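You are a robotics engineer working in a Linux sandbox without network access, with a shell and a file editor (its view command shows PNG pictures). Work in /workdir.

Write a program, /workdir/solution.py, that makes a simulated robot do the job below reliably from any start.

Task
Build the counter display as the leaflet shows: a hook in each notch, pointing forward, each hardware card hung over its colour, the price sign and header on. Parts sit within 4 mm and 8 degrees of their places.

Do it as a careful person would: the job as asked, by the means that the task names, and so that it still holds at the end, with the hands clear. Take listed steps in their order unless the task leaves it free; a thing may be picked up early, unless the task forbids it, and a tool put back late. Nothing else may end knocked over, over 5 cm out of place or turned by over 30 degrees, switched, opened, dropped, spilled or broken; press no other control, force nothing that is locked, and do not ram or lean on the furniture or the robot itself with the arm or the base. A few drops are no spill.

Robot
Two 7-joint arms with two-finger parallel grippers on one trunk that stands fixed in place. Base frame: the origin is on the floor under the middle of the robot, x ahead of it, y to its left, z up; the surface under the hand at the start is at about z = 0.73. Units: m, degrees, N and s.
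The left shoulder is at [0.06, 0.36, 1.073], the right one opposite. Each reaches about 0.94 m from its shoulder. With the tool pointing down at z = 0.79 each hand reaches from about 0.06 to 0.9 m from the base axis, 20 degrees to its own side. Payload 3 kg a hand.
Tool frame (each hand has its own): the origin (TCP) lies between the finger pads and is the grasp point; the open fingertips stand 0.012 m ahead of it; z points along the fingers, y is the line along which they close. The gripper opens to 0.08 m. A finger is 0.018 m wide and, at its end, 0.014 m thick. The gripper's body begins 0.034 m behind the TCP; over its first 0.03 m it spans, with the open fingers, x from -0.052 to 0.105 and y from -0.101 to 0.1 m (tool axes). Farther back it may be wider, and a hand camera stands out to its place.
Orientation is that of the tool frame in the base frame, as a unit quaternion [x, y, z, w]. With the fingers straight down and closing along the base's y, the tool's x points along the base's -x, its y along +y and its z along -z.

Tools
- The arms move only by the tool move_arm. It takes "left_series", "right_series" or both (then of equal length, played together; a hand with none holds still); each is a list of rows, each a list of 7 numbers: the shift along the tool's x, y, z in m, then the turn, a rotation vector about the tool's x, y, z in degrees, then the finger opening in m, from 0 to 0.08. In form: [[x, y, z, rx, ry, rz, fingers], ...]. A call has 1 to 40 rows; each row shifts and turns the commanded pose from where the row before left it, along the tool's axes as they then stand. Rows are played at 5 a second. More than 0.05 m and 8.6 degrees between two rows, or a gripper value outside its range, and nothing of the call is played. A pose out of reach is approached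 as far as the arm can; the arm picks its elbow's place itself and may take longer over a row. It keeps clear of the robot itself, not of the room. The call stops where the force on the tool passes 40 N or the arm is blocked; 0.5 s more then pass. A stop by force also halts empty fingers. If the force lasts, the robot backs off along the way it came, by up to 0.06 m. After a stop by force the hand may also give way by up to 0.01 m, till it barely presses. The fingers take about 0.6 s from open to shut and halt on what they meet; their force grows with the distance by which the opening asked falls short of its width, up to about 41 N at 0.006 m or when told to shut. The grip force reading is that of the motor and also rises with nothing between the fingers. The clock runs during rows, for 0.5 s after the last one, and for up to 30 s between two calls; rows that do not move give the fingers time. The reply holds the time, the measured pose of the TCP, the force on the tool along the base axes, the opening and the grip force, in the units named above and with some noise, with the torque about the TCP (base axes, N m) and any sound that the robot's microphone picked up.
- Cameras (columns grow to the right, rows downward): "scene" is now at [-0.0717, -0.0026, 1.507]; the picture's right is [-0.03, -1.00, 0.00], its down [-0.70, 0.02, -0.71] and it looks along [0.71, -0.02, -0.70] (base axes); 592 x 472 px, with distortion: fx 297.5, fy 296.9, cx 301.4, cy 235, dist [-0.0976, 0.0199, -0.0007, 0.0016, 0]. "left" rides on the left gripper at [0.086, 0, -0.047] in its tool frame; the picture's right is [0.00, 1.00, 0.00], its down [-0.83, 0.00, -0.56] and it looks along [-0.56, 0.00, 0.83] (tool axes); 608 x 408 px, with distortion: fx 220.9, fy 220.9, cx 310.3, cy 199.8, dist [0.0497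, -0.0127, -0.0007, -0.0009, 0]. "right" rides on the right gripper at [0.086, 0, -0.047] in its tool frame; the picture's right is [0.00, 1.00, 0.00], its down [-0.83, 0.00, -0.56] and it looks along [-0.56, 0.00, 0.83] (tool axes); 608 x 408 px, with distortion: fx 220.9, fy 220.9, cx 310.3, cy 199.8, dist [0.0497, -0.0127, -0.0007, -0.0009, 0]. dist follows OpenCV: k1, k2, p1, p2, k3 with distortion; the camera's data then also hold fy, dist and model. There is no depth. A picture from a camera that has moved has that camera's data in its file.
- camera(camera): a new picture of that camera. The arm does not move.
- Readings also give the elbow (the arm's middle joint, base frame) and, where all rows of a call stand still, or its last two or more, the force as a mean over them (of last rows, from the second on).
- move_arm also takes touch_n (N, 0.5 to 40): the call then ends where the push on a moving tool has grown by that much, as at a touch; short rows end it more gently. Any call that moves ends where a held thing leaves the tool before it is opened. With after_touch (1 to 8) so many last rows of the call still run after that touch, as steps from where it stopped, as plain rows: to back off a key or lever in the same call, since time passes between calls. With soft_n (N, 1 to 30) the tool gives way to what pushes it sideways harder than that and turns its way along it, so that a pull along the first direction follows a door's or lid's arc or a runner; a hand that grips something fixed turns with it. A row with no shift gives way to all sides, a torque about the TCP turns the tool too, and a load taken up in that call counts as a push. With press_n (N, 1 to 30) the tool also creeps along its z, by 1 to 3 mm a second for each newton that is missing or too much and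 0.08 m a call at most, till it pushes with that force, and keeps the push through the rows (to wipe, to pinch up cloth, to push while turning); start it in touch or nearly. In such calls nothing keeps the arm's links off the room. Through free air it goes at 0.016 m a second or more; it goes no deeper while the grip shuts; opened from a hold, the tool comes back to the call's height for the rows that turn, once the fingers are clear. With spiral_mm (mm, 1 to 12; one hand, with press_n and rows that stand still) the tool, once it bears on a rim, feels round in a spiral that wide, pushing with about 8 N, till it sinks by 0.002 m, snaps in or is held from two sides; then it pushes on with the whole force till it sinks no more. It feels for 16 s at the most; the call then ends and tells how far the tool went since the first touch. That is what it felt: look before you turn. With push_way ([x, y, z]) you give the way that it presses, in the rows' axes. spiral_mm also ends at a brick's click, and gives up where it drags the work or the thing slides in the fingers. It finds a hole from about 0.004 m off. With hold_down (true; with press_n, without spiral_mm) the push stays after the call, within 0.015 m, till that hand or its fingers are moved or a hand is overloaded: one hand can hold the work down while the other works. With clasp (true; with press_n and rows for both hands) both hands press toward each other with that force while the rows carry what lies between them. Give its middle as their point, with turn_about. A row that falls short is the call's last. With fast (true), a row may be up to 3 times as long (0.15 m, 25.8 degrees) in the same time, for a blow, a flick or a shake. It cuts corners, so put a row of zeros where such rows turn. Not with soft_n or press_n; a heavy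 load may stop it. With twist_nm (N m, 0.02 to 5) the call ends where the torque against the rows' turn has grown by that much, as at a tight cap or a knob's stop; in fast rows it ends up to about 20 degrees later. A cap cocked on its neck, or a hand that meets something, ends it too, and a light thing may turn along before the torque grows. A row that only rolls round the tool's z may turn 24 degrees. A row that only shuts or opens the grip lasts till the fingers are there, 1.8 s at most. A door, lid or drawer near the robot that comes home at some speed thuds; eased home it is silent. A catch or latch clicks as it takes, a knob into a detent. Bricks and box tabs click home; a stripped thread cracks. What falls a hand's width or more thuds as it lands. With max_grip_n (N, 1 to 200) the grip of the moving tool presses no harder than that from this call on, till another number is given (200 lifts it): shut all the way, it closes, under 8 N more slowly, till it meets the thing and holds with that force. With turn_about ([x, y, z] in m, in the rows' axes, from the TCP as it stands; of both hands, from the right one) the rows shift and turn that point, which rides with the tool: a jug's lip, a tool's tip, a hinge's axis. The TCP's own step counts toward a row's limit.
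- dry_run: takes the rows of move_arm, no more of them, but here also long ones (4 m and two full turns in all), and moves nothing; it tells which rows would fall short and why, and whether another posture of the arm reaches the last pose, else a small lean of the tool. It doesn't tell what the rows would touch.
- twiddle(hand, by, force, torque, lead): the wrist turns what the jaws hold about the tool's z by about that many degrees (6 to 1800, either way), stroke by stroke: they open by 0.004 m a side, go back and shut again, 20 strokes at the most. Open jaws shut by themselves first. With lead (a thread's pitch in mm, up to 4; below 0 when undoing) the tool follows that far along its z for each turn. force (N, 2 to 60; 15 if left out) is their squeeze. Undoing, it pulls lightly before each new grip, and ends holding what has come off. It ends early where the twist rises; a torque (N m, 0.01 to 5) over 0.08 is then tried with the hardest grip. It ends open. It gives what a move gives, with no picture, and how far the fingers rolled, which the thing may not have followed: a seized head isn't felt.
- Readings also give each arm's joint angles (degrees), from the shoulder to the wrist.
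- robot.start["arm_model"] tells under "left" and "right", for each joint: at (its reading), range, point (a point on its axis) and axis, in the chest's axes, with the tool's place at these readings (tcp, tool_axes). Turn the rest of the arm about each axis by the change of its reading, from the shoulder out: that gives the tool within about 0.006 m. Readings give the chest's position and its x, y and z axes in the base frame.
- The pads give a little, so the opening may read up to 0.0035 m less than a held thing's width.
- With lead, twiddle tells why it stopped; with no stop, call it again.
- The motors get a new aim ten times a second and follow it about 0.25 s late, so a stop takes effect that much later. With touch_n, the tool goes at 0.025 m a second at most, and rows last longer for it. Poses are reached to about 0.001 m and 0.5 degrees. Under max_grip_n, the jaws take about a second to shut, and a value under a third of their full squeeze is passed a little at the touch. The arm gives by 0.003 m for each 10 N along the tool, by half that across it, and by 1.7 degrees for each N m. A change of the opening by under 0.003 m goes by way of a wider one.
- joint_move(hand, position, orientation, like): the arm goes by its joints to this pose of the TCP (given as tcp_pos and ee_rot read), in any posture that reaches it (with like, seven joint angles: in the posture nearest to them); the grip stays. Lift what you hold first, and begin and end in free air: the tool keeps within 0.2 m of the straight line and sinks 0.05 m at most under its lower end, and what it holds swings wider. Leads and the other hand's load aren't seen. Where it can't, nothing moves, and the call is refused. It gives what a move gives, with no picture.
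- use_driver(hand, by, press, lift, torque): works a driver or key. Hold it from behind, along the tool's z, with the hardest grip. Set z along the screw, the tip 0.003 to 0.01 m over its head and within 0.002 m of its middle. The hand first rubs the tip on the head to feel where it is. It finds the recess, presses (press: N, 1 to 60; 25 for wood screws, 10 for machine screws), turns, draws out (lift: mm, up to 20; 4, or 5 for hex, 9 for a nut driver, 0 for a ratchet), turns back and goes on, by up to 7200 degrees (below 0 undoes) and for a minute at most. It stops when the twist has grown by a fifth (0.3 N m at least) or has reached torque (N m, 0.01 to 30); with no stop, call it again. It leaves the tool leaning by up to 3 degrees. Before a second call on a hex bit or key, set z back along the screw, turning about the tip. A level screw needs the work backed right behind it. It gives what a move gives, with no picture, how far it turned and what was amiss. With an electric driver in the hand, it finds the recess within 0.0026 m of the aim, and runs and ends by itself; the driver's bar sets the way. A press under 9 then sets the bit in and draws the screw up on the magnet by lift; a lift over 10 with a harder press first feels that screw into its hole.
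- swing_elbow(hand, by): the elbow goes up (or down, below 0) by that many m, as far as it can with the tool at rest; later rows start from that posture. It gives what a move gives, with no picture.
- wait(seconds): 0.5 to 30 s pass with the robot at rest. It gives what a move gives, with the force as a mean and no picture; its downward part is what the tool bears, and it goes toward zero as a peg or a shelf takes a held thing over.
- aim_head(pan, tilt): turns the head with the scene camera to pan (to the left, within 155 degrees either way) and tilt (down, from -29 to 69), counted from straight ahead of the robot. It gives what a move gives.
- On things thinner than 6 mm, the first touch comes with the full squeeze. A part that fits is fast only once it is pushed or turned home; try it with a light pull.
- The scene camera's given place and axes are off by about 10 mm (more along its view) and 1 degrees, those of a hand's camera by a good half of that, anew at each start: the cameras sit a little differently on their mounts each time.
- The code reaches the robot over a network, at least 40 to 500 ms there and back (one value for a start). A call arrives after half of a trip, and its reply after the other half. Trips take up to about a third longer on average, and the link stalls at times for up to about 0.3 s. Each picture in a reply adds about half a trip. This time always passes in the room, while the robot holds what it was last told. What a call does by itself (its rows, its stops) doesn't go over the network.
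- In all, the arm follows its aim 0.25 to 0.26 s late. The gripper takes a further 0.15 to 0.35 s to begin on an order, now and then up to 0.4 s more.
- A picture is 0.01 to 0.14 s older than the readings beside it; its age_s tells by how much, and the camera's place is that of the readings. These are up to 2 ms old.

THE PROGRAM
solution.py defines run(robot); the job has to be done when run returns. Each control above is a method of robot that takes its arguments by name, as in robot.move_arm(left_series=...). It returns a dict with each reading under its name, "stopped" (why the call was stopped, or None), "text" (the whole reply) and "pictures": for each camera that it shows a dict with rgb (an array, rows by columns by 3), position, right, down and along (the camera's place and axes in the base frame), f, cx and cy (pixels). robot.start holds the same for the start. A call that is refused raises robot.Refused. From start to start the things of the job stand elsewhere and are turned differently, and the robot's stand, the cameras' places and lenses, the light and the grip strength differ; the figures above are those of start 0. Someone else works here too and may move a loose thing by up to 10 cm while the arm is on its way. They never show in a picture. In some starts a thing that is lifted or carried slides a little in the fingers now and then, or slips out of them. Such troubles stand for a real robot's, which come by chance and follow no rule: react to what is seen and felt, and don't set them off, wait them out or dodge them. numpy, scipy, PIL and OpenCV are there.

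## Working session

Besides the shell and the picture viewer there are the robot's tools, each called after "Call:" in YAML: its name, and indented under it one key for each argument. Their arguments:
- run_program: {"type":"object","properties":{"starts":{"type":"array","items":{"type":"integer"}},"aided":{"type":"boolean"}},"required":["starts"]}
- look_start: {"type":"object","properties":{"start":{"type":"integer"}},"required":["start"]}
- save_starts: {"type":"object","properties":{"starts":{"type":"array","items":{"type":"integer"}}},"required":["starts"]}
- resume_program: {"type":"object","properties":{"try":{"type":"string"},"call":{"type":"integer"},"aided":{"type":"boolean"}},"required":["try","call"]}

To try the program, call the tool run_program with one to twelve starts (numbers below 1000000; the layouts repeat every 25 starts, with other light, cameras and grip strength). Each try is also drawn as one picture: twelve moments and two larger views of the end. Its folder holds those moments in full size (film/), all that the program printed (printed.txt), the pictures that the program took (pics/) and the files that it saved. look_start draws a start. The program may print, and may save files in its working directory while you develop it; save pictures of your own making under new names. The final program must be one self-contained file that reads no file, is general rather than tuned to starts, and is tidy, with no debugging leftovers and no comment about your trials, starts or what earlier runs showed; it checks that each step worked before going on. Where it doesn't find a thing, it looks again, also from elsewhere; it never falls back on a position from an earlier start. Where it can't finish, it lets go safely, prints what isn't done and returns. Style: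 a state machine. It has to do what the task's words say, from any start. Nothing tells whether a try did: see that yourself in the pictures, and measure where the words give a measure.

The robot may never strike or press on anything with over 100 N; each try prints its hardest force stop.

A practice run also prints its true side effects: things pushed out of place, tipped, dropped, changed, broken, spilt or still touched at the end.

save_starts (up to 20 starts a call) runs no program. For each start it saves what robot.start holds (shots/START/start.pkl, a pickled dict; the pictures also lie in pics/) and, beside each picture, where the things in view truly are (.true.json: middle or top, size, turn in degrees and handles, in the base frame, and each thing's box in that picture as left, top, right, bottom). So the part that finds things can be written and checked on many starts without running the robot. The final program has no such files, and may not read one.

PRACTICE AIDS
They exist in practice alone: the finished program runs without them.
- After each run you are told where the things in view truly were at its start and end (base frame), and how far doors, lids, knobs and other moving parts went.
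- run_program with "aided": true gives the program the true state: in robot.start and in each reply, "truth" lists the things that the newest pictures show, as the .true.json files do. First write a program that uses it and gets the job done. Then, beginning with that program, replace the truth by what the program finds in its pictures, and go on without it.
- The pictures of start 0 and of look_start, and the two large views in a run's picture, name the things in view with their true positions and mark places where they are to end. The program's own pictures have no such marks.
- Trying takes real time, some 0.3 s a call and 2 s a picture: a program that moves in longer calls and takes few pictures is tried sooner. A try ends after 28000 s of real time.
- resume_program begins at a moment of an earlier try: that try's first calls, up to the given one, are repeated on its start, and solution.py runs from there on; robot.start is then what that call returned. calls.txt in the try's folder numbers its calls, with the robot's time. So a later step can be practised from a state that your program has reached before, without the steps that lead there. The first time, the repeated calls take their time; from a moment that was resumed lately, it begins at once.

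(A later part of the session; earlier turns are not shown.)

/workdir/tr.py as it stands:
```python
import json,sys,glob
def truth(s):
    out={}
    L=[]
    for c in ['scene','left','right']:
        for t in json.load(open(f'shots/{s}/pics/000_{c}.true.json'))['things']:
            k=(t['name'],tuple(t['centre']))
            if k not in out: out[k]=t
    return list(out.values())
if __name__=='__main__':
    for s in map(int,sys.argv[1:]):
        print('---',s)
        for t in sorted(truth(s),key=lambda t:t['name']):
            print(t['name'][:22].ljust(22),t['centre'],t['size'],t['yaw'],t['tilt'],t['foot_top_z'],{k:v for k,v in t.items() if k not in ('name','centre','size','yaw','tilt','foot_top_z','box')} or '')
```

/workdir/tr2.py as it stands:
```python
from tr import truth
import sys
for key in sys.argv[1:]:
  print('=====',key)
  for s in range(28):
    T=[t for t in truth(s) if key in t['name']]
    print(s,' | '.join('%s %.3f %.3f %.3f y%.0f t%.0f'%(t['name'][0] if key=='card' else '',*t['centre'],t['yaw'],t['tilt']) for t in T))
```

```bash
cd /workdir && cat src/f_z_find.py; cat dev/common.py dev/data.py dev/f1.py dev/fake.py dev/viz.py dev/sn.py
```

```text
# ---------------------------------------------------------------- finding the plinth and the parts

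def find_patches(view, level):
    """The board's pose and the pixels of the plinth's colour patches, if three or more of them are in view."""
    costs = view.costs.reshape(len(Paint), *view.rgb.shape[:2])
    blobs = []
    for colour, y in PATCHES.items():
        mask = (costs[colour] == costs.min(0)) & (costs[colour] < -16)
        _, _, stats, centres = cv2.connectedComponentsWithStats(np.uint8(mask))
        for area, centre in zip(stats[1:, 4], centres[1:]):
            if area >= 6:
                spot, right, down = view.on_level(centre + np.eye(3, 2, -1), level)
                if 3e-4 < area * np.linalg.norm(np.cross(right - spot, down - spot)) < 1.8e-3:
                    blobs.append((colour, np.array([PATCH_X, y, PLINTH_TOP + 1]) / 1000, spot, centre))
    best = None
    for (first, home, spot, _), (second, other_home, other_spot, _) in itertools.combinations(blobs, 2):
        if first is second:
            continue
        row = (other_spot - spot) / (other_home - home)[1]
        if abs(np.linalg.norm(row) - 1) > 0.2 or angle(row, Y) > 45:
            continue
        found = {}
        for colour, own_home, own_spot, centre in blobs:
            miss = np.linalg.norm(spot + row * (own_home - home)[1] - own_spot)
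            if miss < found.get(colour, (0.008,))[0]:
                found[colour] = (miss, own_home, centre)
        merit = len(found) - 30 * sum(miss for miss, _, _ in found.values())
        if len(found) >= 3 and (best is None or merit > best[0]):
            board = frame((spot + other_spot) / 2, Z, np.cross(row, Z)) @ pose(-(home + other_home) / 2)
            best = (merit, board, [(own_home, centre) for _, own_home, centre in found.values()])
    return best and best[1:]


def align_patches(board, sightings):
    """Fit the board's pose and the lenses to the middles of the patches; sightings: (view, point, pixel)."""
    lenses = list(dict.fromkeys(view.lens for view, _, _ in sightings))
    corrections = [lens.correction for lens in lenses]
    spreads = np.concatenate([spread_of(50, (0.001, 0.001, 5))] + [spread_of(12, 1)] * len(lenses))

    def misses(state):
        changes = twist((state * spreads).reshape(-1, 6))
        for lens, correction, change in zip(lenses, corrections, changes[1:]):
            lens.correction = correction @ change
        return np.concatenate([view.project(apply(board @ changes[0], point))[0] - pixel
                               for view, point, pixel in sightings] + [0.3 * state])

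    state = least_squares(misses, np.zeros(len(spreads)), loss="soft_l1", f_scale=0.5).x
    misses(state)
    return board @ twist((state * spreads)[:6])


class Sight:
    """What a view shows where a part is not: the cost of each pixel's colour, and the distance behind it."""

    def __init__(self, view, others):
        self.view = view
        depth, paints = view.render(others + view.blockers)
        height, width = view.rgb.shape[:2]
        kernel, pixels = np.ones((3, 3)), np.arange(height * width)
        self.depth, *paints = [a.repeat(2, 0).repeat(2, 1)[:height, :width].ravel()
                               for a in (depth + 0.006, paints, cv2.erode(paints, kernel), cv2.dilate(paints, kernel))]
        self.costs = np.min([view.costs[paint, pixels] for paint in paints], axis=0).astype(np.int16)

    def gains(self, local, paints):
        """How much better these paints explain the pixels at points in the camera's frame, and which are in sight."""
        u, v, inside = self.view.lens.project(*local)
        pixels = np.where(inside, np.int32(v + 0.5) * self.view.lens.width + np.int32(u + 0.5), 0)
        return (self.costs[pixels] - self.view.costs[paints, pixels]) / np.float32(16), \
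            inside & ((local ** 2).sum(0) < self.depth[pixels] ** 2)

    def exposed(self, shape, T):
        """Indices of the skin points that the shape turns to the camera and does not hide itself."""
        eye = apply(inv(T), self.view.eye)
        facing = np.flatnonzero(((eye - shape.skin) * shape.normals).sum(1) > 0)
        facing = facing[self.view.project(apply(T, shape.skin[facing]))[1]]
        return facing[~shape.opaque.grown(-1e-4).hide(shape.skin[facing], eye)] if len(shape.opaque) > 1 else facing

    def score(self, shape, poses, exposed, most):
        """For each pose, the gain summed over the pixels that the shape covers, and their number."""
        which = exposed[:most]
        points, normals = np.float32(shape.skin[which]), np.float32(shape.normals[which])
        relative = np.float32(inv(self.view.camera) @ poses)
        local = (relative[:, :3, :3] @ points.T + relative[:, :3, 3:]).transpose(1, 0, 2)
        gains, seen = self.gains(local, shape.paints[which])
        facing = np.maximum(inv(relative)[:, :3, 3] @ normals.T - (normals * points).sum(1), 0)
        areas = seen * facing / np.maximum(local[2], 0.04) ** 3
        size = shape.area * self.view.lens.focus.prod() * len(exposed) / max(len(which), 1)
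        return (areas * gains).sum(1) * size, areas.sum(1) * size


class Finder:
    """Searches some views for one part: by its colours first, then by its edges."""

    def __init__(self, world, part, views):
        self.world, self.part, self.shape = world, part, part.shape
        self.others = world.drawn(part)
        self.sights = [Sight(view, self.others) for view in views]
        self.random = np.random.default_rng(len(views))
        self.paint = np.bincount(self.shape.paints)[1:].argmax() + 1
        self.core = self.shape.skin[self.shape.paints == self.paint]

    def best_sights(self, T, count=5):
        """The sights that show most of the part at this pose, each with the skin points that it may show."""
        sights = [(sight, sight.exposed(self.shape, T)) for sight in self.sights]
        areas = np.array([sight.score(self.shape, T[None], exposed, 100)[1][0] for sight, exposed in sights])
        return [sights[k] for k in np.argsort(-areas)[:count] if areas[k] > 0]

    def climb(self, guess, sights, rounds):
        """Raise the gain by sampling round the guess, ever more closely."""
        middle, scatter = np.zeros(6), np.eye(6)
        for stage in range(rounds):
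            trials = middle + self.random.standard_normal((120, 6)) @ np.linalg.cholesky(scatter).T
            trials[0] = middle
            poses = guess.changed(trials * guess.spread)
            gain = sum(sight.score(self.shape, poses, exposed, 60 + 30 * stage)[0] for sight, exposed in sights)
            best = trials[np.argsort(-gain)[:14]]
            steps, middle = best - middle, best.mean(0)
            scatter = 0.15 * scatter + 0.5 * np.cov(best.T) + 0.2 * steps.T @ steps / len(best) + 1e-4 * np.eye(6)
        return guess.changed(middle * guess.spread)

    def gain(self, T, sights):
        return np.sum([sight.score(self.shape, T[None], sight.exposed(self.shape, T), 2000) for sight, _ in sights],
                      axis=0)[:, 0]

    def seeds(self, count):
        """Rough poses from all over the table, the likeliest first."""
        step = 0.005
        low, high = np.array([-0.23, -0.62, -0.008]), np.array([0.27, 0.62, 0.24])
        size = np.int32((high - low) / step)
        cells = apply(self.world.board, low + step * np.indices(size).reshape(3, -1).T).astype(np.float32)
        total, weight = np.zeros(len(cells), np.float32), np.full(len(cells), 8, np.float32)
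        for sight in self.sights:
            local = np.ascontiguousarray(apply(np.float32(inv(sight.view.camera)), cells).T)
            gains, seen = sight.gains(local, self.paint)
            nearness = seen / np.maximum(local[2], 0.2) ** 2
            total += gains * nearness
            weight += nearness
        field = total / weight
        hot = np.flatnonzero(field > max(1, 0.4 * field.max()))
        if not len(hot):
            return []
        trials, rests = 40000, np.array(self.part.kind.rests)
        leans = self.random.standard_normal((trials, 3)) * (1, 1, 0) * self.random.choice((0, 0, 0.15, 0.6), (trials, 1))
        R = Rotation.from_rotvec(leans) * Rotation.from_rotvec(self.random.uniform(0, 2 * np.pi, (trials, 1)) * Z)
        poses = np.tile(np.eye(4), (trials, 1, 1))
        poses[:, :3, :3] = R.as_matrix() @ rests[self.random.integers(len(rests), size=trials), :3, :3]
        poses[:, :3, 3] = (cells[self.random.choice(hot, trials)]
                           - np.einsum("nij,nj->ni", poses[:, :3, :3], self.random.choice(self.core, trials)))
        on_board = np.float32(inv(self.world.board) @ poses)
        points = on_board[:, :3, :3] @ np.float32(self.core[:40].T) + on_board[:, :3, 3:]
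        index = np.int32((points - np.float32(low[:, None])) / step + 0.5).transpose(1, 0, 2)
        inside = ((index >= 0) & (index < size[:, None, None])).all(0)
        merit = np.where(inside, field[np.ravel_multi_index(index, size, mode="clip")], -2).mean(1)
        merit -= 0.5 * np.linalg.norm(leans, axis=1)
        middles = poses[:, :3, :3] @ self.core.mean(0) + poses[:, :3, 3]
        seeds = []
        while len(seeds) < count and merit.max() > 0:
            best = merit.argmax()
            seeds.append(poses[best])
            merit[np.linalg.norm(middles - middles[best], axis=1) < 0.025] = -np.inf
        return seeds

    def variants(self, T):
        """The pose, and others in which the part might look much the same."""
        centre = self.core.mean(0) if self.part.kind is HOOK else self.shape.middle
        turns = Rotation.create_group("O").as_matrix()
        half = (self.core.max(0) - self.core.min(0))
        found = [T]
        for R in turns:
            other = T @ pose(centre, R) @ pose(-centre)
            if (np.abs(np.abs(R) @ half - half).max() < 0.01
                    and all(gap(other @ twin, known)[1] > 1 for known in found for twin in self.part.kind.twins)):
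                found.append(other)
        return found

    def polish(self, T, sights):
        guess = Guess(self.shape, T, spread_of(4, 6))
        adjust([guess], [sight.view for sight, _ in sights], self.others)
        guess.gain, guess.area = self.gain(guess.pose, sights)
        guess.merit = guess.gain + 6 * (guess.edge_support - 0.3 * guess.edge_length)
        return guess

    def settle_on(self, seeds, spread):
        """The best fit that can be reached from any of the seeds, with the part turned in any way."""
        rough = []
        for T in seeds:
            sights = self.best_sights(T)
            if sights:
                T = self.climb(Guess(self.shape, T, spread), sights, 6)
                rough.append((self.gain(T, sights)[0], T, sights))
        if not rough:
            return None
        _, T, sights = max(rough, key=lambda found: found[0])
        fits = []
        for T in self.variants(T):
            own = [(sight, sight.exposed(self.shape, T)) for sight, _ in sights]
            T = self.climb(Guess(self.shape, T, spread_of(2, 10)), own, 5)
            fits.append((self.gain(T, sights)[0], T))
        fits.sort(key=lambda fit: -fit[0])
        return max((self.polish(T, sights) for _, T in fits[:6]), key=lambda guess: guess.merit)
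import sys,glob,pickle,re,json,time
def load_src(*names):
    g={}
    for f in sorted(glob.glob('/workdir/src/*.py')):
        if not names or f.split('/')[-1][0] in names:
            exec(compile(open(f).read(),f,'exec'),g)
    return g
from fake import *
from viz import *
import os
SETS=sorted(glob.glob('/workdir/runs/00[89]_start*'),key=lambda p:int(p.split('start')[1]))
def run_of(n): return [p for p in glob.glob('/workdir/runs/*_start%d'%n) if os.path.exists(p+'/log.pkl')][0] if isinstance(n,int) else '/workdir/runs/'+n
def tool_of(l,h): return pose(l['r'][h+'_tcp_pos'],Rotation.from_quat(l['r'][h+'_ee_rot']).as_matrix())
def load_set(n):
    L=pickle.load(open(run_of(n)+'/log.pkl','rb')); lenses={}; V=[]
    for l in L:
        h=l['hand']
        if h not in lenses: lenses[h]=Lens(l['pic'])
        v=View(l['pic'],lenses[h],Boxes() if h=='scene' else finger_boxes(l['r'][h+'_grip_width']).carried(tool_of(l,h))); v.tag=l['tag']; v.hand=h; v.log=l; V.append(v)
    k=int(run_of(n).split('start')[1])%25
    w=World(); load_truth(w,truth(k)); return w,V,lenses
NUMS=[int(p.split('start')[1]) for p in SETS]
from data import *
U=np.array([1000]*3+[57.3]*3)
def calibrate(n):
    tw,V,lenses=load_set(n); w=World(); B=tw.board; sc=V[0]; V=V[1:]
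    sc.weigh_colours(Boxes()); f=find_patches(sc,0.757)
    s='scene %s'%(None if not f else (len(f[1]),(untwist(inv(B)@f[0])*U)[[0,1,5]].round()),)
    w.board=f[0] if f else B; obs=[]; cnt=''
    for v in V:
        v.weigh_colours(w.drawn()); f=find_patches(v,0.757); cnt+=str(len(f[1]) if f else 0)
        if f: obs+=[(v,p,c) for p,c in f[1]]
    w.board=align_patches(w.board,obs); s+=' %s BA %s'%(cnt,(untwist(inv(B)@w.board)*U)[[0,1,2,5]].round(1))
    g=Guess(PLINTH,w.board,spread_of(5,(0.01,0.01,1))); adjust([g],V,Boxes(),lenses=[lenses['left'],lenses['right']]); w.board=g.pose
    s+=' edges %s sup %.2f'%((untwist(inv(B)@w.board)*U)[[0,1,2,5]].round(1),g.edge_support/g.edge_length)
    for v in V: v.weigh_colours(w.drawn())
    return tw,w,V,lenses,s
if __name__=='__main__':
    out={}
    for n in NUMS:
        t=time.time(); tw,w,V,lenses,s=calibrate(n); print(n,s,'%.1fs'%(time.time()-t),flush=True); out[n]=(w.board,{h:l.correction for h,l in lenses.items()})
    pickle.dump(out,open('/workdir/dev/cal.pkl','wb'))
from common import *
import json,numpy as np
G=load_src(); globals().update(G)
np.set_printoptions(precision=3,suppress=True,linewidth=160)
class Fake:
    class Refused(Exception): pass
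    def __init__(s,n): s.start=pickle.load(open(f'/workdir/shots/{n}/start.pkl','rb'))
def truth(s):
    out={}
    for c in ['scene','left','right']:
        for t in json.load(open(f'/workdir/shots/{s}/pics/000_{c}.true.json'))['things']: out[t['name'],tuple(t['centre'])]=t
    return list(out.values())
def truth_pose(t):
    n,c,yaw=t['name'],np.array(t['centre']),t['yaw']; T=pose(c)@turn(Z,yaw+90)
    if 'hook' in n:
        if t['tilt']>60: T=pose(c)@turn(Z,yaw+90)@turn(X,90)
        return T@pose(-HOOK.shape.middle*[1,0,1])
    if 'card' in n: return T@turn(Y,-90) if t['tilt']>45 else T
    k={'display post':POST,'price sign':PRICE,'display crossbar':CROSSBAR,'header sign':HEADER}[n]
    return T@pose(-k.shape.middle)
def load_truth(world,tr):
    used=set()
    for t in tr:
        if t['name']=='counter display board': world.board=shift(t['centre'][0],t['centre'][1],0.74)
        for p in world.parts:
            if p not in used and all(w in t['name'] for w in p.name.split()):
                p.pose=truth_pose(t); used.add(p); break
def lean(T):
    z=T[:3,2]; return 'tilt %.0f az %.0f cam_z %+.2f'%(np.degrees(np.arccos(-z[2])),np.degrees(np.arctan2(z[1],z[0])),T[2,0])
def show(leg):
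    if not leg: return 'NONE'
    s='%s w%.0f sc %.2f | '%(leg.arm.side,leg.width*1000,leg.score)+str((leg.grip[:3,3]*1000).round().astype(int))
    if leg.source: s+=' from '+lean(leg.source.pose@leg.grip)+' '+str(np.degrees(leg.fetch[1]).round().astype(int))
    s+=' to '+leg.destination.kind+str(leg.destination.pose[:3,3])+lean(leg.destination.pose@leg.grip)+' '+str(np.degrees(leg.bring[1]).round().astype(int))
    return s+('\n      then '+show(leg.sequel) if leg.sequel else '')
def sites(kind,T,way): return [Site(T@t,way,'place') for t in kind.twins]
import cv2,numpy as np
def overlay(view,items,scale=3,crop=None,rot=True,blockers=None,Boxes=None):
    im=cv2.resize(view.rgb[...,::-1],None,fx=scale,fy=scale,interpolation=cv2.INTER_CUBIC)
    im=(255*(im/255.)**0.75).astype(np.uint8)
    allp=[]
    for sh,T in items:
        p,t=view.seen_edges(sh,T,blockers if blockers is not None else type(view.blockers)())
        if not len(p): continue
        uv=(view.project(p)[0]+0.5)*scale-0.5; allp.append(uv)
        for u,v in uv: cv2.circle(im,(int(round(u*16)),int(round(v*16))),14,(255,0,255),-1,cv2.LINE_AA,4)
    if crop is not None:
        if isinstance(crop,tuple) and len(crop)==3:
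            c=(view.project(np.array([crop[0]],float))[0][0]+0.5)*scale; w,h=crop[1:]
        else:
            w,h=crop; c=np.concatenate(allp).mean(0) if allp else np.array(im.shape[1::-1])/2
        im=cv2.getRectSubPix(im,(w,h),(float(round(c[0]))-0.5*(1-w%2),float(round(c[1]))-0.5*(1-h%2)))
    return np.ascontiguousarray(im[::-1,::-1]) if rot else im
def mont(ims,cols,out):
    H=max(i.shape[0] for i in ims);W=max(i.shape[1] for i in ims)
    ims=[np.pad(i,((0,H-i.shape[0]+2),(0,W-i.shape[1]+2),(0,0))) for i in ims]
    while len(ims)%cols: ims.append(np.zeros_like(ims[0]))
    cv2.imwrite(out,np.vstack([np.hstack(ims[i:i+cols]) for i in range(0,len(ims),cols)]))
def ortho(view,x,y,z,res=0.0005):
    xs=np.arange(x[1],x[0],-res);ys=np.arange(y[1],y[0],-res)
    P=np.stack([*np.meshgrid(xs,ys,indexing='ij'),np.full((len(xs),len(ys)),z)],-1)
    uv,ok=view.project(P)
    return cv2.remap(view.rgb[...,::-1].copy(),uv.astype(np.float32),None,cv2.INTER_CUBIC)*ok[...,None].astype(np.uint8)
import sys,pickle,cv2,numpy as np
sys.path.insert(0,'/workdir/dev')
from viz import mont
# sn.py run cols scale idx...
L=pickle.load(open(f'/workdir/runs/{sys.argv[1]}/log.pkl','rb')); ims=[]
for i in map(int,sys.argv[4:]):
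    im=cv2.resize(L[i]['pic']['rgb'][...,::-1],None,fx=float(sys.argv[3]),fy=float(sys.argv[3]),interpolation=cv2.INTER_CUBIC)
    im=(255*(im/255.)**0.8).astype(np.uint8); cv2.putText(im,f"{i} {L[i]['tag']}",(4,14),0,0.5,(0,255,255),1); ims.append(im)
mont(ims,int(sys.argv[2]),'/workdir/v/a.png')
```

```bash
cd /workdir && cat src/g_arm.py src/h_plan.py
```

```text
# ---------------------------------------------------------------- moving the arms

class Rig:
    """The robot with its latest readings."""

    def __init__(self, robot, world):
        self.robot, self.world, self.readings = robot, world, robot.start
        self.arms = [Arm(self, "left"), Arm(self, "right")]
        self.arms[0].other, self.arms[1].other = self.arms[::-1]

    def ask(self, control, **arguments):
        """Run one control and tell why it stopped early, if it did."""
        try:
            self.readings = getattr(self.robot, control)(**arguments)
        except self.robot.Refused as refusal:
            raise Trouble(f"{control} was refused: {refusal}") from None
        return self.readings["stopped"]


class Arm:
    """One arm. `aim` is the commanded pose; `grip` is the tool's pose in the frame of the held part."""

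    def __init__(self, rig, side):
        self.rig, self.world, self.side, self.other = rig, rig.world, side, None
        start = rig.readings
        self.chain = Chain(start["arm_model"][side], pose(start["chest position"], np.array(start["chest axes"]).T))
        self.outward = -self.chain.inward * Y
        self.aim, self.opening = self.pose, float(np.clip(self.width, 0, 0.08))
        self.load, self.grip, self.held_width = None, None, 0.0
        parked = frame(self.chain.shoulder + (0.36, 0, -0.02) + 0.12 * self.outward, -Z, -X)
        self.parked = self.chain.solve(parked, self.chain.seeds(parked[None])[0, :1], 100)[0][0]

    def reading(self, name):
        return self.rig.readings[f"{self.side}_{name}"]

    @property
    def pose(self):
        return pose(self.reading("tcp_pos"), Rotation.from_quat(self.reading("ee_rot")).as_matrix())

    @property
    def posture(self):
        return np.radians(self.reading("joint angles"))

    @property
    def width(self):
        return self.reading("grip_width")

    @property
    def force(self):
        return np.array(self.reading("ft_force"))

    def hand(self):
        """The hand and what it holds, in the tool frame."""
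        if self.load is None:
            return hand_boxes(self.width)
        return hand_boxes(self.held_width) + self.load.shape.solid.carried(inv(self.grip))

    def links(self, posture=None):
        centres = self.chain.balls((self.posture if posture is None else posture)[None])[0]
        return Boxes([pose(c) for c in centres], np.outer(self.chain.ball_radii, np.ones(3)) * 0.9)

    def body(self):
        return self.links() + hand_boxes(self.width).carried(self.pose)

    def link_room(self, Q, obstacles):
        centres = self.chain.balls(Q)
        return (obstacles.distance(centres.reshape(-1, 3)).reshape(len(Q), -1) - self.chain.ball_radii).min(1)

    def room(self, Q, obstacles):
        """Least gap between the arm, with its load, and the obstacles in each posture."""
        return np.minimum(self.link_room(Q, obstacles), self.hand().gaps(self.chain.tool(Q), obstacles, 0.04))

    def reach(self, paths, obstacles, start=None):
        """For each path of tool poses, the best postures to follow it with and their cost (infinite if none)."""
        if start is None:
            seeds = self.chain.seeds(paths[:, 0])
            seeds = np.concatenate([seeds, np.tile(self.posture, (len(paths), 1, 1))], 1)
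        else:
            seeds = np.tile(start, (len(paths), 1, 1))
        count = seeds.shape[1]
        Q = np.repeat(seeds.reshape(-1, 1, 7), paths.shape[1], 1)
        cost = np.zeros(len(Q))
        live = np.arange(len(Q))
        for k in range(paths.shape[1]):
            if not len(live):
                break
            before = Q[live, max(k - 1, 0)]
            Q[live, k], good = self.chain.solve(paths[live // count, k], before)
            if k or start is not None:
                good &= np.abs(Q[live, k] - before).max(1) < np.radians(50)
            room = self.link_room(Q[live, k], obstacles)
            cost[live] = np.maximum(cost[live], self.chain.strain(Q[live, k]) + np.maximum(0.03 - room, 0) * 30)
            live = live[good & (room > 0.006)]
        cost = np.where(np.isin(np.arange(len(Q)), live), cost, np.inf) + 0.1 * np.abs(Q[:, 0] - self.posture).max(1)
        best = cost.reshape(-1, count).argmin(1) + count * np.arange(len(paths))
        return Q[best], cost[best]

    def route(self, goal):
        """Postures that lead to the goal with room to spare."""
        obstacles = self.world.obstacles(self.load) + self.other.body()
        ends = np.array([self.posture, goal])
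        end_poses, end_room = self.chain.tool(ends), self.room(ends, obstacles)
        targets, seeds = [], []
        for T, q in zip(end_poses, ends):
            home = unit((self.chain.shoulder - T[:3, 3]) * (1, 1, 0))
            for offset in (0.06 * Z, 0.12 * Z + 0.05 * home, 0.2 * Z + 0.12 * home, 0.03 * Z + 0.12 * home,
                           -0.08 * T[:3, 2], 0.3 * Z + 0.2 * home):
                targets.append(moved(T, offset))
                seeds.append(q)
        vias, good = self.chain.solve(np.array(targets), seeds)
        middle = ends.mean(0) * (1, 0, 1, 0, 1, 1, 1) + np.radians([[0, a, 0, b, 0, 0, 0] for a, b in ((0, 100), (15, 85))])
        nodes = np.vstack([ends, vias[good], middle, self.parked])
        lever = np.array([0.8, 0.8, 0.5, 0.6, 0.3, 0.3, 0.2])

        @functools.cache
        def free(a, b):
            Q = np.linspace(nodes[a], nodes[b], 3 + int(np.abs(nodes[a] - nodes[b]) @ lever / 0.015))
            away = np.linalg.norm(self.chain.tool(Q)[:, None, :3, 3] - end_poses[:, :3, 3], axis=2)
            need = np.minimum((np.minimum(0.7 * end_room, end_room - 0.001) + 0.2 * away).min(1), 0.03)
            return bool((self.room(Q, obstacles) > need).all())

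        lengths = np.abs(nodes[:, None] - nodes) @ lever + 0.3
        routes = [(0, *via, 1) for count in range(4) for via in itertools.permutations(range(2, len(nodes)), count)]
        for route in sorted(routes, key=lambda r: sum(lengths[a, b] for a, b in zip(r, r[1:]))):
            if all(free(a, b) for a, b in zip(route, route[1:])):
                return nodes[list(route[1:])]
        raise Trouble(f"the {self.side} arm finds no free way")

    def travel(self, goal):
        """Go to a posture by the joints, round all that is known to stand in the way."""
        if np.abs(goal - self.posture).max() < np.radians(0.3):
            return
        for posture in self.route(goal):
            self.swing(posture)

    def swing(self, posture):
        """Move straight by the joints; where the robot will not, go by halves and in the end by rows."""
        start = self.posture
        poses = self.chain.tool(np.linspace(start, posture, 9))
        points, target = poses[:, :3, 3], poses[-1]
        bulge = np.linalg.norm(points - np.linspace(points[0], points[-1], 9), axis=1).max()
        try:
            if bulge > 0.15 or points[:, 2].min() < points[[0, -1], 2].min() - 0.035:
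                raise Trouble("the way bends too much for one move")
            stopped = self.rig.ask("joint_move", hand=self.side, position=target[:3, 3].tolist(),
                                   orientation=Rotation.from_matrix(target[:3, :3]).as_quat().tolist(),
                                   like=np.degrees(posture).tolist())
        except Trouble:
            if np.abs(posture - start).max() > np.radians(30):
                self.swing((start + posture) / 2)
                return self.swing(posture)
            stopped = self.glide(*poses[2::2])
        else:
            self.arrive(target, stopped)
        if stopped or gap(self.pose, target)[0] > 0.01:
            raise Trouble(f"the {self.side} arm was stopped on its way: {stopped}")

    def park(self):
        if np.abs(self.parked - self.posture).max() > np.radians(8):
            self.travel(self.parked)

    def arrive(self, target, stopped):
        """Keep track of the commanded pose and of the load after a move."""
        distance, degrees = gap(self.pose, target)
        self.aim = self.pose if stopped or distance > 0.004 or degrees > 2 else target
        if self.load is not None:
            self.load.pose = self.pose @ inv(self.grip)

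    def glide(self, *targets, step=0.02, opening=None, **options):
        """Move the tool in straight lines through the targets; tells why it stopped early, if it did."""
        self.opening = self.opening if opening is None else float(min(opening, 0.08))
        poses = [self.aim]
        for target in targets:
            distance, degrees = gap(poses[-1], target)
            count = int(max(1, np.ceil(distance / step), np.ceil(degrees / 6)))
            poses += [between(poses[-1], target, (k + 1) / count) for k in range(count)]
        for first in range(0, len(poses) - 1, 40):
            stretch = poses[first:first + 41]
            steps = [untwist(inv(a) @ b) for a, b in zip(stretch, stretch[1:])]
            rows = [[*v[:3].tolist(), *np.degrees(v[3:]).tolist(), self.opening] for v in steps]
            stopped = self.rig.ask("move_arm", **{f"{self.side}_series": rows}, **options)
            self.arrive(stretch[-1], stopped)
            if stopped:
                return stopped
        return None

    def settle(self, target, within=0.0003):
        """Take out what is left of the tool's lag behind a pose in free air."""
        for _ in range(3):
            distance, degrees = gap(self.pose, target)
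            if distance < within and degrees < 0.25:
                break
            self.glide(self.aim @ inv(self.pose) @ target)

    def fingers(self, opening, **options):
        self.glide(self.aim, opening=opening, **options)


# ---------------------------------------------------------------- choosing grips and stations

class Site:
    """Where a part is taken from or brought to; `way` lists the offsets by which it leaves that pose."""

    def __init__(self, T, way, kind, place=None):
        self.pose, self.way, self.kind, self.place = T, np.array(way, float).reshape(-1, 3), kind, place

    def paths(self, grips):
        """Tool poses for each grip: drawn back, at the part, then along its way out."""
        at = self.pose @ grips
        return np.stack([at @ shift(z=-STANDOFF), at] + [moved(at, offset) for offset in self.way], 1)


class Leg:
    """One arm's part of a transfer: its grip, and its postures at the source and at the destination."""

    def __init__(self, arm, grips, source, fetch, destination, bring, score):
        self.arm, self.grip, self.width = arm, grips.poses[0], float(grips.widths[0])
        self.source, self.fetch, self.destination, self.bring, self.score = source, fetch, destination, bring, score
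        self.sequel = None


def distinct(grips, scores, most):
    """Indices of the best grips, with only one for each way of facing the part and place along it."""
    order = np.argsort(-scores)[:np.isfinite(scores).sum()]
    keys = np.c_[np.round(grips.poses[order, :3, :3].reshape(-1, 9) * 20), np.round(grips.poses[order, :3, 3] / 0.06)]
    return order[np.sort(np.unique(keys + 0.0, axis=0, return_index=True)[1])][:most] if len(order) else order


class Planner:
    """Finds a grip that suits both ends of a transfer, if need be with a change of grip between."""

    def __init__(self, rig, part):
        self.rig, self.world, self.part, self.kind = rig, rig.world, part, part.kind
        self.ground, self.things = self.world.ground(), self.world.things(part)
        self.obstacles = self.ground + self.things

    def rate(self, arm, grips, site):
        """How well each grip suits a site, before the arm's postures are known."""
        scores = arm.chain.ease(site.paths(grips.poses)).min(1)
        live = np.flatnonzero(np.isfinite(scores))
        clear = grips.only(live).gaps(site.pose, self.ground, 0.002) > 0.0007
        scores[live[~clear]] = -np.inf
        live = live[clear]
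        room = grips.only(live).gaps(site.pose, self.things, 0.005)
        for offset in site.way:
            for share in (0.3, 0.65, 1):
                room = np.minimum(room, grips.only(live).gaps(moved(site.pose, share * offset), self.things, 0.005, 0))
        scores[live] += np.where(room > 0.0007, (room - 0.005) * 100, -np.inf)
        return scores

    def sources(self):
        """For each arm that can take the part, or holds it: its grips, their scores, the site and postures."""
        for arm in self.rig.arms:
            if arm.load is self.part:
                return [(arm, Grips(arm.grip[None], np.array([arm.held_width]), np.zeros(1)), np.zeros(1), None)]
        site = Site(self.part.pose, [Z * 0.05], "table")
        found = []
        for arm in self.rig.arms:
            scores = self.rate(arm, self.kind.grips, site) + self.kind.grips.merits
            good = np.isfinite(scores)
            if good.any():
                found.append((arm, self.kind.grips.only(good), scores[good], site))
        return found

    def legs(self, arm, grips, scores, source, destination, most=12):
        """The best of the rated grips for which the arm has postures at both ends, best first."""
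        chosen = distinct(grips, scores, most)
        if not len(chosen):
            return []
        grips, scores = grips.only(chosen), scores[chosen]
        postures = []
        for site in (source, destination):
            Q, cost = ([None] * len(grips), 0) if site is None else arm.reach(site.paths(grips.poses), self.obstacles)
            postures.append(Q)
            scores = scores - cost
        return [Leg(arm, grips.only([k]), source, postures[0][k], destination, postures[1][k], scores[k])
                for k in np.argsort(-scores) if np.isfinite(scores[k])]

    def direct(self, sources, sites):
        legs = [leg for arm, grips, scores, source in sources for site in sites
                for leg in self.legs(arm, grips, scores + self.rate(arm, grips, site), source, site)[:1]]
        return max(legs, key=lambda leg: leg.score, default=None)

    def feasible(self, arm, grips, scores, site):
        """Those of the rated grips that the arm has postures for, with the cost of these taken off."""
        keys = np.round(grips.poses[:, :3, :3].reshape(-1, 9) * 20) + 0.0
        family = np.unique(np.c_[keys, np.round(grips.poses[:, :3, 3] / 0.06) + 0.0], axis=0, return_inverse=True)[1].ravel()
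        chosen = distinct(grips, scores, 60)
        costs = np.full(family.max() + 1, np.inf)
        if len(chosen):
            costs[family[chosen]] = arm.reach(site.paths(grips.poses[chosen]), self.obstacles)[1]
        scores = scores - costs[family]
        return grips.only(np.isfinite(scores)), scores[np.isfinite(scores)]

    def endings(self, sites):
        """For each arm and each site, the grips with which it can bring the part there."""
        found = []
        for arm, site in itertools.product(self.rig.arms, sites):
            grips = self.kind.grips
            grips, scores = self.feasible(arm, grips, self.rate(arm, grips, site) + grips.merits, site)
            if len(grips):
                found.append((arm, grips, scores, site))
        return found

    def spots(self, rest):
        """Free places on the board to set the part down, the roomiest and nearest first."""
        shape = self.kind.shape
        poses = np.array([self.world.board @ shift(x, y) @ turn(Z, degrees) @ shift(*-apply(rest, shape.middle)[:2]) @ rest
                          for x in np.arange(-0.13, 0.06, 0.03) for y in np.arange(-0.39, 0.4, 0.03)
                          for degrees in range(0, 360, 30)])
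        corners = np.einsum("nij,pj->npi", (inv(self.world.board) @ poses)[:, :3, :3], shape.corners)
        corners += (inv(self.world.board) @ poses)[:, None, :3, 3]
        poses = poses[(np.abs(corners[..., :2]) < BOARD.high[:2] - 0.008).all((1, 2))]
        hull = Boxes([pose(shape.middle)], [(shape.high - shape.low) / 2])
        room = hull.gaps(poses, self.things, 0.06)
        middles = poses[:, :3, :3] @ shape.middle + poses[:, :3, 3]
        merit = (room * 15 - 1.5 * np.abs(middles[:, 1] - self.world.board[1, 3])
                 - np.linalg.norm(middles - self.part.middle, axis=1))
        order = np.argsort(-merit)
        return poses[order[room[order] > 0.015]], merit[order[room[order] > 0.015]]

    def by_table(self, sources, endings):
        """A first leg to a spot on the board from which the part can be taken to its place."""
        poses, merits = self.spots(self.kind.rest)
        ease = sum(np.max([(arm.chain.ease(poses[:, None] @ grips.poses[best]) + scores[best]).max(1)
                           for arm, grips, scores, _ in side for best in [distinct(grips, scores, 30)]], axis=0)
                   for side in (sources, endings))
        order = np.argsort(-(merits + ease))[:np.isfinite(ease).sum()]
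        found = []
        for k in order[np.unique(np.geomspace(1, max(len(order), 1), 60).astype(int)) - 1] if len(order) else []:
            spot = Site(poses[k], [Z * 0.04], "table")
            first = self.direct(sources, [spot])
            second = first and self.direct(endings, [spot])
            if second:
                first.score += second.score + merits[k]
                found.append(first)
            if len(found) >= 5:
                break
        return max(found, key=lambda leg: leg.score, default=None)

    def by_air(self, sources, endings):
        """A first leg to a place in the air where the other hand can take the part over."""
        turns = [Rotation.identity(), *Rotation.from_euler("z", [[90], [180], [270]], degrees=True),
                 *Rotation.random(120, random_state=1)]
        poses = np.array([pose(apply(self.world.board, (x, -self.world.board[1, 3] / 2, z)), R.as_matrix())
                          @ pose(-self.kind.shape.middle) for x, z in ((-0.08, 0.2), (-0.12, 0.3)) for R in turns])
        poses = poses[self.kind.shape.solid.gaps(poses, self.obstacles, 0.04) > 0.03]
        merits = -2 * (poses[:, :3, :3] @ self.kind.shape.middle + poses[:, :3, 3])[:, 2] + 0.2 * poses[:, 2, 2]
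        options = []
        for (giver, gives, give_scores, source), (taker, takes, take_scores, site) in itertools.product(sources, endings):
            if giver is taker:
                continue
            a, b = distinct(gives, give_scores, 40), distinct(takes, take_scores, 40)
            gives, takes = gives.only(a), takes.only(b)
            room = np.array([takes.gaps(np.eye(4), hand_boxes(width + 2 * FINGER_SPARE, STANDOFF).carried(T), 0.05)
                             for T, width in zip(gives.poses, gives.widths)])
            pair = np.where(room > 0.008, room * 15, -np.inf) + give_scores[a, None] + take_scores[b]
            total = (pair + merits[:, None, None] + giver.chain.ease(poses[:, None] @ gives.poses)[:, :, None]
                     + taker.chain.ease(poses[:, None] @ takes.poses)[:, None])
            for k, table in enumerate(total):
                i, j = np.unravel_index(table.argmax(), table.shape)
                if np.isfinite(table[i, j]):
                    options.append((table[i, j], poses[k], giver, gives.only([i]), source, taker, takes.only([j]), site))
        found = []
        for score, T, giver, give, source, taker, take, site in sorted(options, key=lambda o: -o[0])[:60]:
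            meeting = Site(T, [], "air")
            first = self.legs(giver, give, self.rate(giver, give, meeting), source, meeting)
            second = first and self.legs(taker, take, self.rate(taker, take, meeting), meeting, site)
            if second and taker.link_room(second[0].fetch, giver.links(first[0].bring[1])).min() > 0.04:
                first[0].score += second[0].score + score
                first[0].sequel = second[0]
                found.append(first[0])
            if len(found) >= 6:
                break
        return max(found, key=lambda leg: leg.score, default=None)

    def plan(self, sites):
        sources = self.sources()
        if not sources:
            return None
        leg = self.direct(sources, sites)
        if leg:
            return leg
        sources = [(arm, *(self.feasible(arm, grips, scores, site) if site else (grips, scores)), site)
                   for arm, grips, scores, site in sources]
        sources = [source for source in sources if len(source[1])]
        endings = self.endings(sites)
        if not sources or not endings:
            return None
        return (self.kind.rest is not None and self.by_table(sources, endings)) or self.by_air(sources, endings)
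```

```bash
cd /workdir && cat dev/exp1.py dev/exp2.py; cat solution.py
```

```text
import sys; sys.path.insert(0,'/workdir/dev')
from fake import *
import traceback
class Lab:
    def __init__(s,robot,n):
        s.robot=robot; s.w=World(); s.rig=Rig(robot,s.w); load_truth(s.w,truth(n)); s.B=s.w.board; s.log=[]; s.t0=time.time()
    def say(s,tag,arm,stop=None):
        r=s.rig.readings; extra=''
        if arm.load is not None: extra=' part '+str((untwist(inv(s.B)@arm.load.pose)*[1000,1000,1000,57.3,57.3,57.3]).round(1))
        snd=[l for l in r['text'].split('\n') if 'sound' in l.lower() or 'heard' in l.lower()]
        print('  %s t=%.0f'%(tag,r['t']),arm.side[0],'F',arm.reading('ft_force'),arm.reading('ft_torque'),'w %.1f'%(arm.width*1000),arm.reading('grasp_force'),'lag',((arm.pose[:3,3]-arm.aim[:3,3])*1000).round(1),extra,(stop or '')[:60],snd or '',flush=True)
    def snap(s,arm,tag):
        r=s.robot.camera(camera=arm.side)
        s.log.append(dict(hand=arm.side,tag=tag,pic=r['pictures'][arm.side],truth=r.get('truth'),r={k:v for k,v in s.rig.readings.items() if k not in('pictures','truth','arm_model')},
            poses=[(p.name,None if p.pose is None else p.pose.copy()) for p in s.w.parts]))
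        pickle.dump(s.log,open('log.pkl','wb')); print('  snap',len(s.log)-1,tag)
        return r.get('truth')
    def refresh(s,p,tr):
        c=[t for t in tr or [] if all(w in t['name'] for w in p.name.split())]
        if not c: print('  not in view'); return 0
        t=min(c,key=lambda t:np.linalg.norm(np.array(t['centre'])-p.middle)); T=truth_pose(t)
        T=min((T@k for k in p.kind.twins),key=lambda T:gap(T,p.pose)[1]); d=gap(T,p.pose); print('  truth',t['centre'],t['yaw'],t['tilt'],'off %.1f mm %.1f'%(d[0]*1000,d[1]))
        if d[0]>0.0015 or d[1]>2: p.pose=T
        return d[0]
    def take(s,p,leg):
        a=leg.arm; a.other.park(); a.fingers(leg.width+2*FINGER_SPARE+0.02); a.travel(leg.fetch[0]); 
        if s.refresh(p,s.snap(a,p.name+' standoff'))>0.006: return False
        at=p.pose@leg.grip
        a.glide(at@shift(z=-0.018),opening=leg.width+2*FINGER_SPARE); a.settle(at@shift(z=-0.018)); s.snap(a,p.name+' near')
        s.say('at',a,a.glide(a.aim@shift(z=0.018),step=0.003,touch_n=6)); a.settle(at)
        a.fingers(0); s.say('shut',a); a.load,a.grip,a.held_width=p,inv(p.pose)@a.pose,leg.width
        s.say('lift',a,a.glide(moved(a.aim,Z*0.05),step=0.008)); s.refresh_only(p,s.snap(a,p.name+' held')); return True
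    def refresh_only(s,p,tr):
        T=p.pose.copy(); s.refresh(p,tr); p.pose=T
    def put(s,p,leg,beyond=0.0,press=0,probe=()):
        a=leg.arm; site=leg.destination; at=site.pose@a.grip
        a.travel(leg.bring[-1]); a.settle(moved(at,site.way[-1])); s.say('above',a); s.refresh_only(p,s.snap(a,p.name+' above'))
        pts=[moved(at,o) for o in site.way[-2::-1]]+[moved(at,-Z*beyond)]
        st=a.glide(*[a.aim@inv(a.pose)@T for T in pts],step=0.002,touch_n=5); s.say('in',a,st)
        if press:
            st=a.glide(moved(a.aim,-Z*0.003),step=0.001); s.say('press',a,st)
            st=a.glide(a.aim,a.aim,a.aim,a.aim,a.aim,press_n=press,push_way=(a.aim[:3,:3].T@-Z).tolist()); s.say('press_n',a,st)
            a.aim=a.pose
        if probe:
            s.say('up',a,a.glide(moved(a.pose,Z*0.003),step=0.001)); mid=a.aim
            for d in probe:
                for sg in (1,-1):
                    s.say('probe',a,a.glide(moved(mid,sg*d*0.003),moved(mid,sg*d*0.003),moved(mid,sg*d*0.003),step=0.001))
                a.glide(mid)
            s.say('down',a,a.glide(moved(a.aim,-Z*0.006),step=0.001,touch_n=6))
        s.rig.ask('wait',seconds=0.6); s.say('rest',a); s.snap(a,p.name+' in')
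        a.fingers(leg.width+2*FINGER_SPARE); a.load=None; s.say('open',a)
        s.say('back',a,a.glide(a.aim@shift(z=-STANDOFF),step=0.01)); s.refresh_only(p,s.snap(a,p.name+' done'))
    def do(s,p,T,way,**kw):
        for _ in range(4):
            leg=Planner(s.rig,p).plan(sites(p.kind,T,way)); print(p.name,show(leg),'real %.0f'%(time.time()-s.t0))
            if not leg or leg.sequel: return False
            try:
                if not s.take(p,leg): continue
                if leg.destination.kind=='place': s.put(p,leg,**kw); return True
                s.put(p,leg,0.002)
            except Trouble as e:
                print('TROUBLE',e); raise
def run(robot):
    n=int(re.search(r'start(\d+)',__import__('os').getcwd()).group(1))%25
    L=Lab(robot,n); w=L.w; B=L.B
    for a in L.rig.arms: a.park()
    posts=w.of_kind(POST)
    for p,y in zip(posts,POST_Y): L.do(p,B@shift(.0855,y/1000,.016),[Z*0.05],beyond=0.018,press=15,probe=(X,Y))
    z=np.mean([p.pose[2,3] for p in posts])-0.74; print('post floor',z)
    L.do(w.of_kind(PRICE)[0],B@shift(.0233,0,.016),[Z*0.025],beyond=0.015,press=10,probe=(X,))
    bar=w.of_kind(CROSSBAR)[0]
    if not L.do(bar,B@shift(.0855,0,z+.146),[Z*0.06],beyond=0.006,press=10): return
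    z=bar.pose[2,3]-0.74; print('bar',z)
    if z>0.17: return
    for p,y in zip(w.of_kind(HOOK),NOTCH_Y):
        if L.do(p,B@shift(.0855,y/1000,z+0.006),[Z*0.025],beyond=0.012): p.pose=B@shift(.0855,y/1000,z-0.002)
    for p in w.of_kind(CARD): L.do(p,B@shift(.056,PATCHES[p.colour]/1000,z+0.0015-.032),[-X*0.028,-X*0.038+Z*0.005,-X*0.055+Z*0.005])
    L.do(w.of_kind(HEADER)[0],B@shift(.0855,0,z+.02),[Z*0.04],beyond=0.01,press=10)
    for a in L.rig.arms: a.park()
import sys; sys.path.insert(0,'/workdir/dev')
from fake import *
SURVEY=[((-250,400,310),(-90,380,0),X),((-30,330,300),(20,100,0),-Y),((110,400,330),(110,380,0),-X),((90,130,330),(70,100,0),-X),((-150,80,330),(-120,80,0),-X),
        ((-170,200,300),(50,150,0),X),((-50,20,300),(0,220,0),Y)]
CLOSE=[((30,130,170),(55,20,16),-Y),((30,20,190),(55,20,16),-X),((-20,-40,160),(55,40,16),unit((1,1,0)))]
def tool_for(arm,B,mount,eye,target,down):
    m=np.array([1,arm.outward[1],1]); eye=apply(B,np.array(eye)*m/1000); target=apply(B,np.array(target)*m/1000)
    for pull in np.arange(0,0.2,0.02):
        e=eye+pull*unit((arm.chain.shoulder-eye)*(1,1,0))
        T=frame(e,target-e,np.cross(down*m,target-e))@inv(mount)
        obs=arm.world.obstacles()+arm.other.body()
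        Q,c=arm.reach(T[None,None],obs)
        if np.isfinite(c[0]) and c[0]<2 and arm.room(Q[0],obs)[0]>0.02: return Q[0,0],pull,c[0]
    return None,None,None
def mount_of(robot,arm):
    return inv(arm.pose)@View(robot.start['pictures'][arm.side],Lens()).given
def run(robot):
    n=int(re.search(r'start(\d+)',__import__('os').getcwd()).group(1))%25
    w=World(); rig=Rig(robot,w); load_truth(w,truth(n)); log=[]
    mounts={a:mount_of(robot,a) for a in rig.arms}
    def snap(h,tag):
        r=robot.camera(camera=h)
        log.append(dict(hand=h,tag=tag,pic=r['pictures'][h],truth=r.get('truth'),r={k:v for k,v in rig.readings.items() if k not in('pictures','truth','arm_model')}))
    for a in rig.arms: a.park()
    snap('scene','scene')
    for tag,views in (('high',SURVEY),('close',CLOSE)):
        for a in rig.arms:
            for v in views:
                q,pull,c=tool_for(a,w.board,mounts[a],*v)
                if q is None: print('skip',a.side,v); continue
                try: a.travel(q)
                except Trouble as e: print(e); continue
                snap(a.side,tag)
            a.park()
    pickle.dump(log,open('log.pkl','wb')); print(len(log),rig.readings['t'])
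if __name__=='__main__':
  for n in (0,1,2):
    R=Fake(n); w=World(); rig=Rig(R,w); load_truth(w,truth(n)); print(w.board[:3,3])
    ms={a:mount_of(R,a) for a in rig.arms}
    for a in rig.arms:
        a.other.body=lambda:Boxes()
        for v in SURVEY+CLOSE:
            q,pull,c=tool_for(a,w.board,ms[a],*v); print(a.side,v[0],None if q is None else (np.degrees(q).round(),round(pull,2),round(c,2)))
import sys; sys.path.insert(0,'/workdir/dev')
from exp2 import run
```

View /workdir/start0/pics/000_scene.png

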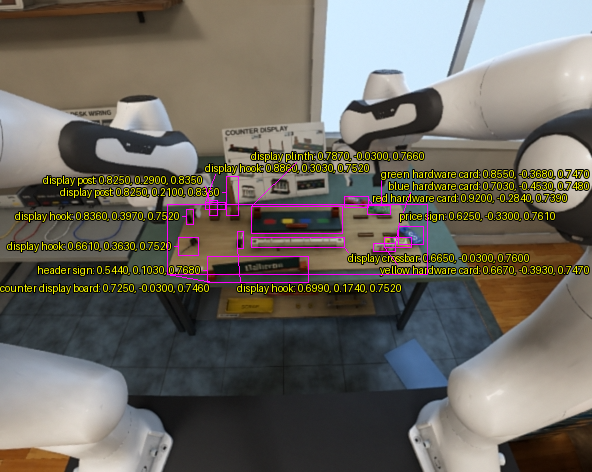

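```bash
cd /workdir && export OMP_NUM_THREADS=1 && python dev/sn.py 009_start30 4 0.75 1 2 3 4 5 6 7 8 9 10 11 12 13 14 15 16 && cat dev/tr2.py 2>/dev/null | head -20; ls; ls runs
```

```text
dev
mon.py
pics
runs
shots
solution.py
src
start0
tr.py
tr2.py
up.py
v
002_start1
004_start3
005_start1
005_start3
006_start1
006_start12
007_start1
007_start12
008_start25
008_start26
008_start27
009_start28
009_start29
009_start30
009_start31
009_start33
009_start35
009_start36
009_start38
009_start41
009_start44
009_start46
009_start48
```

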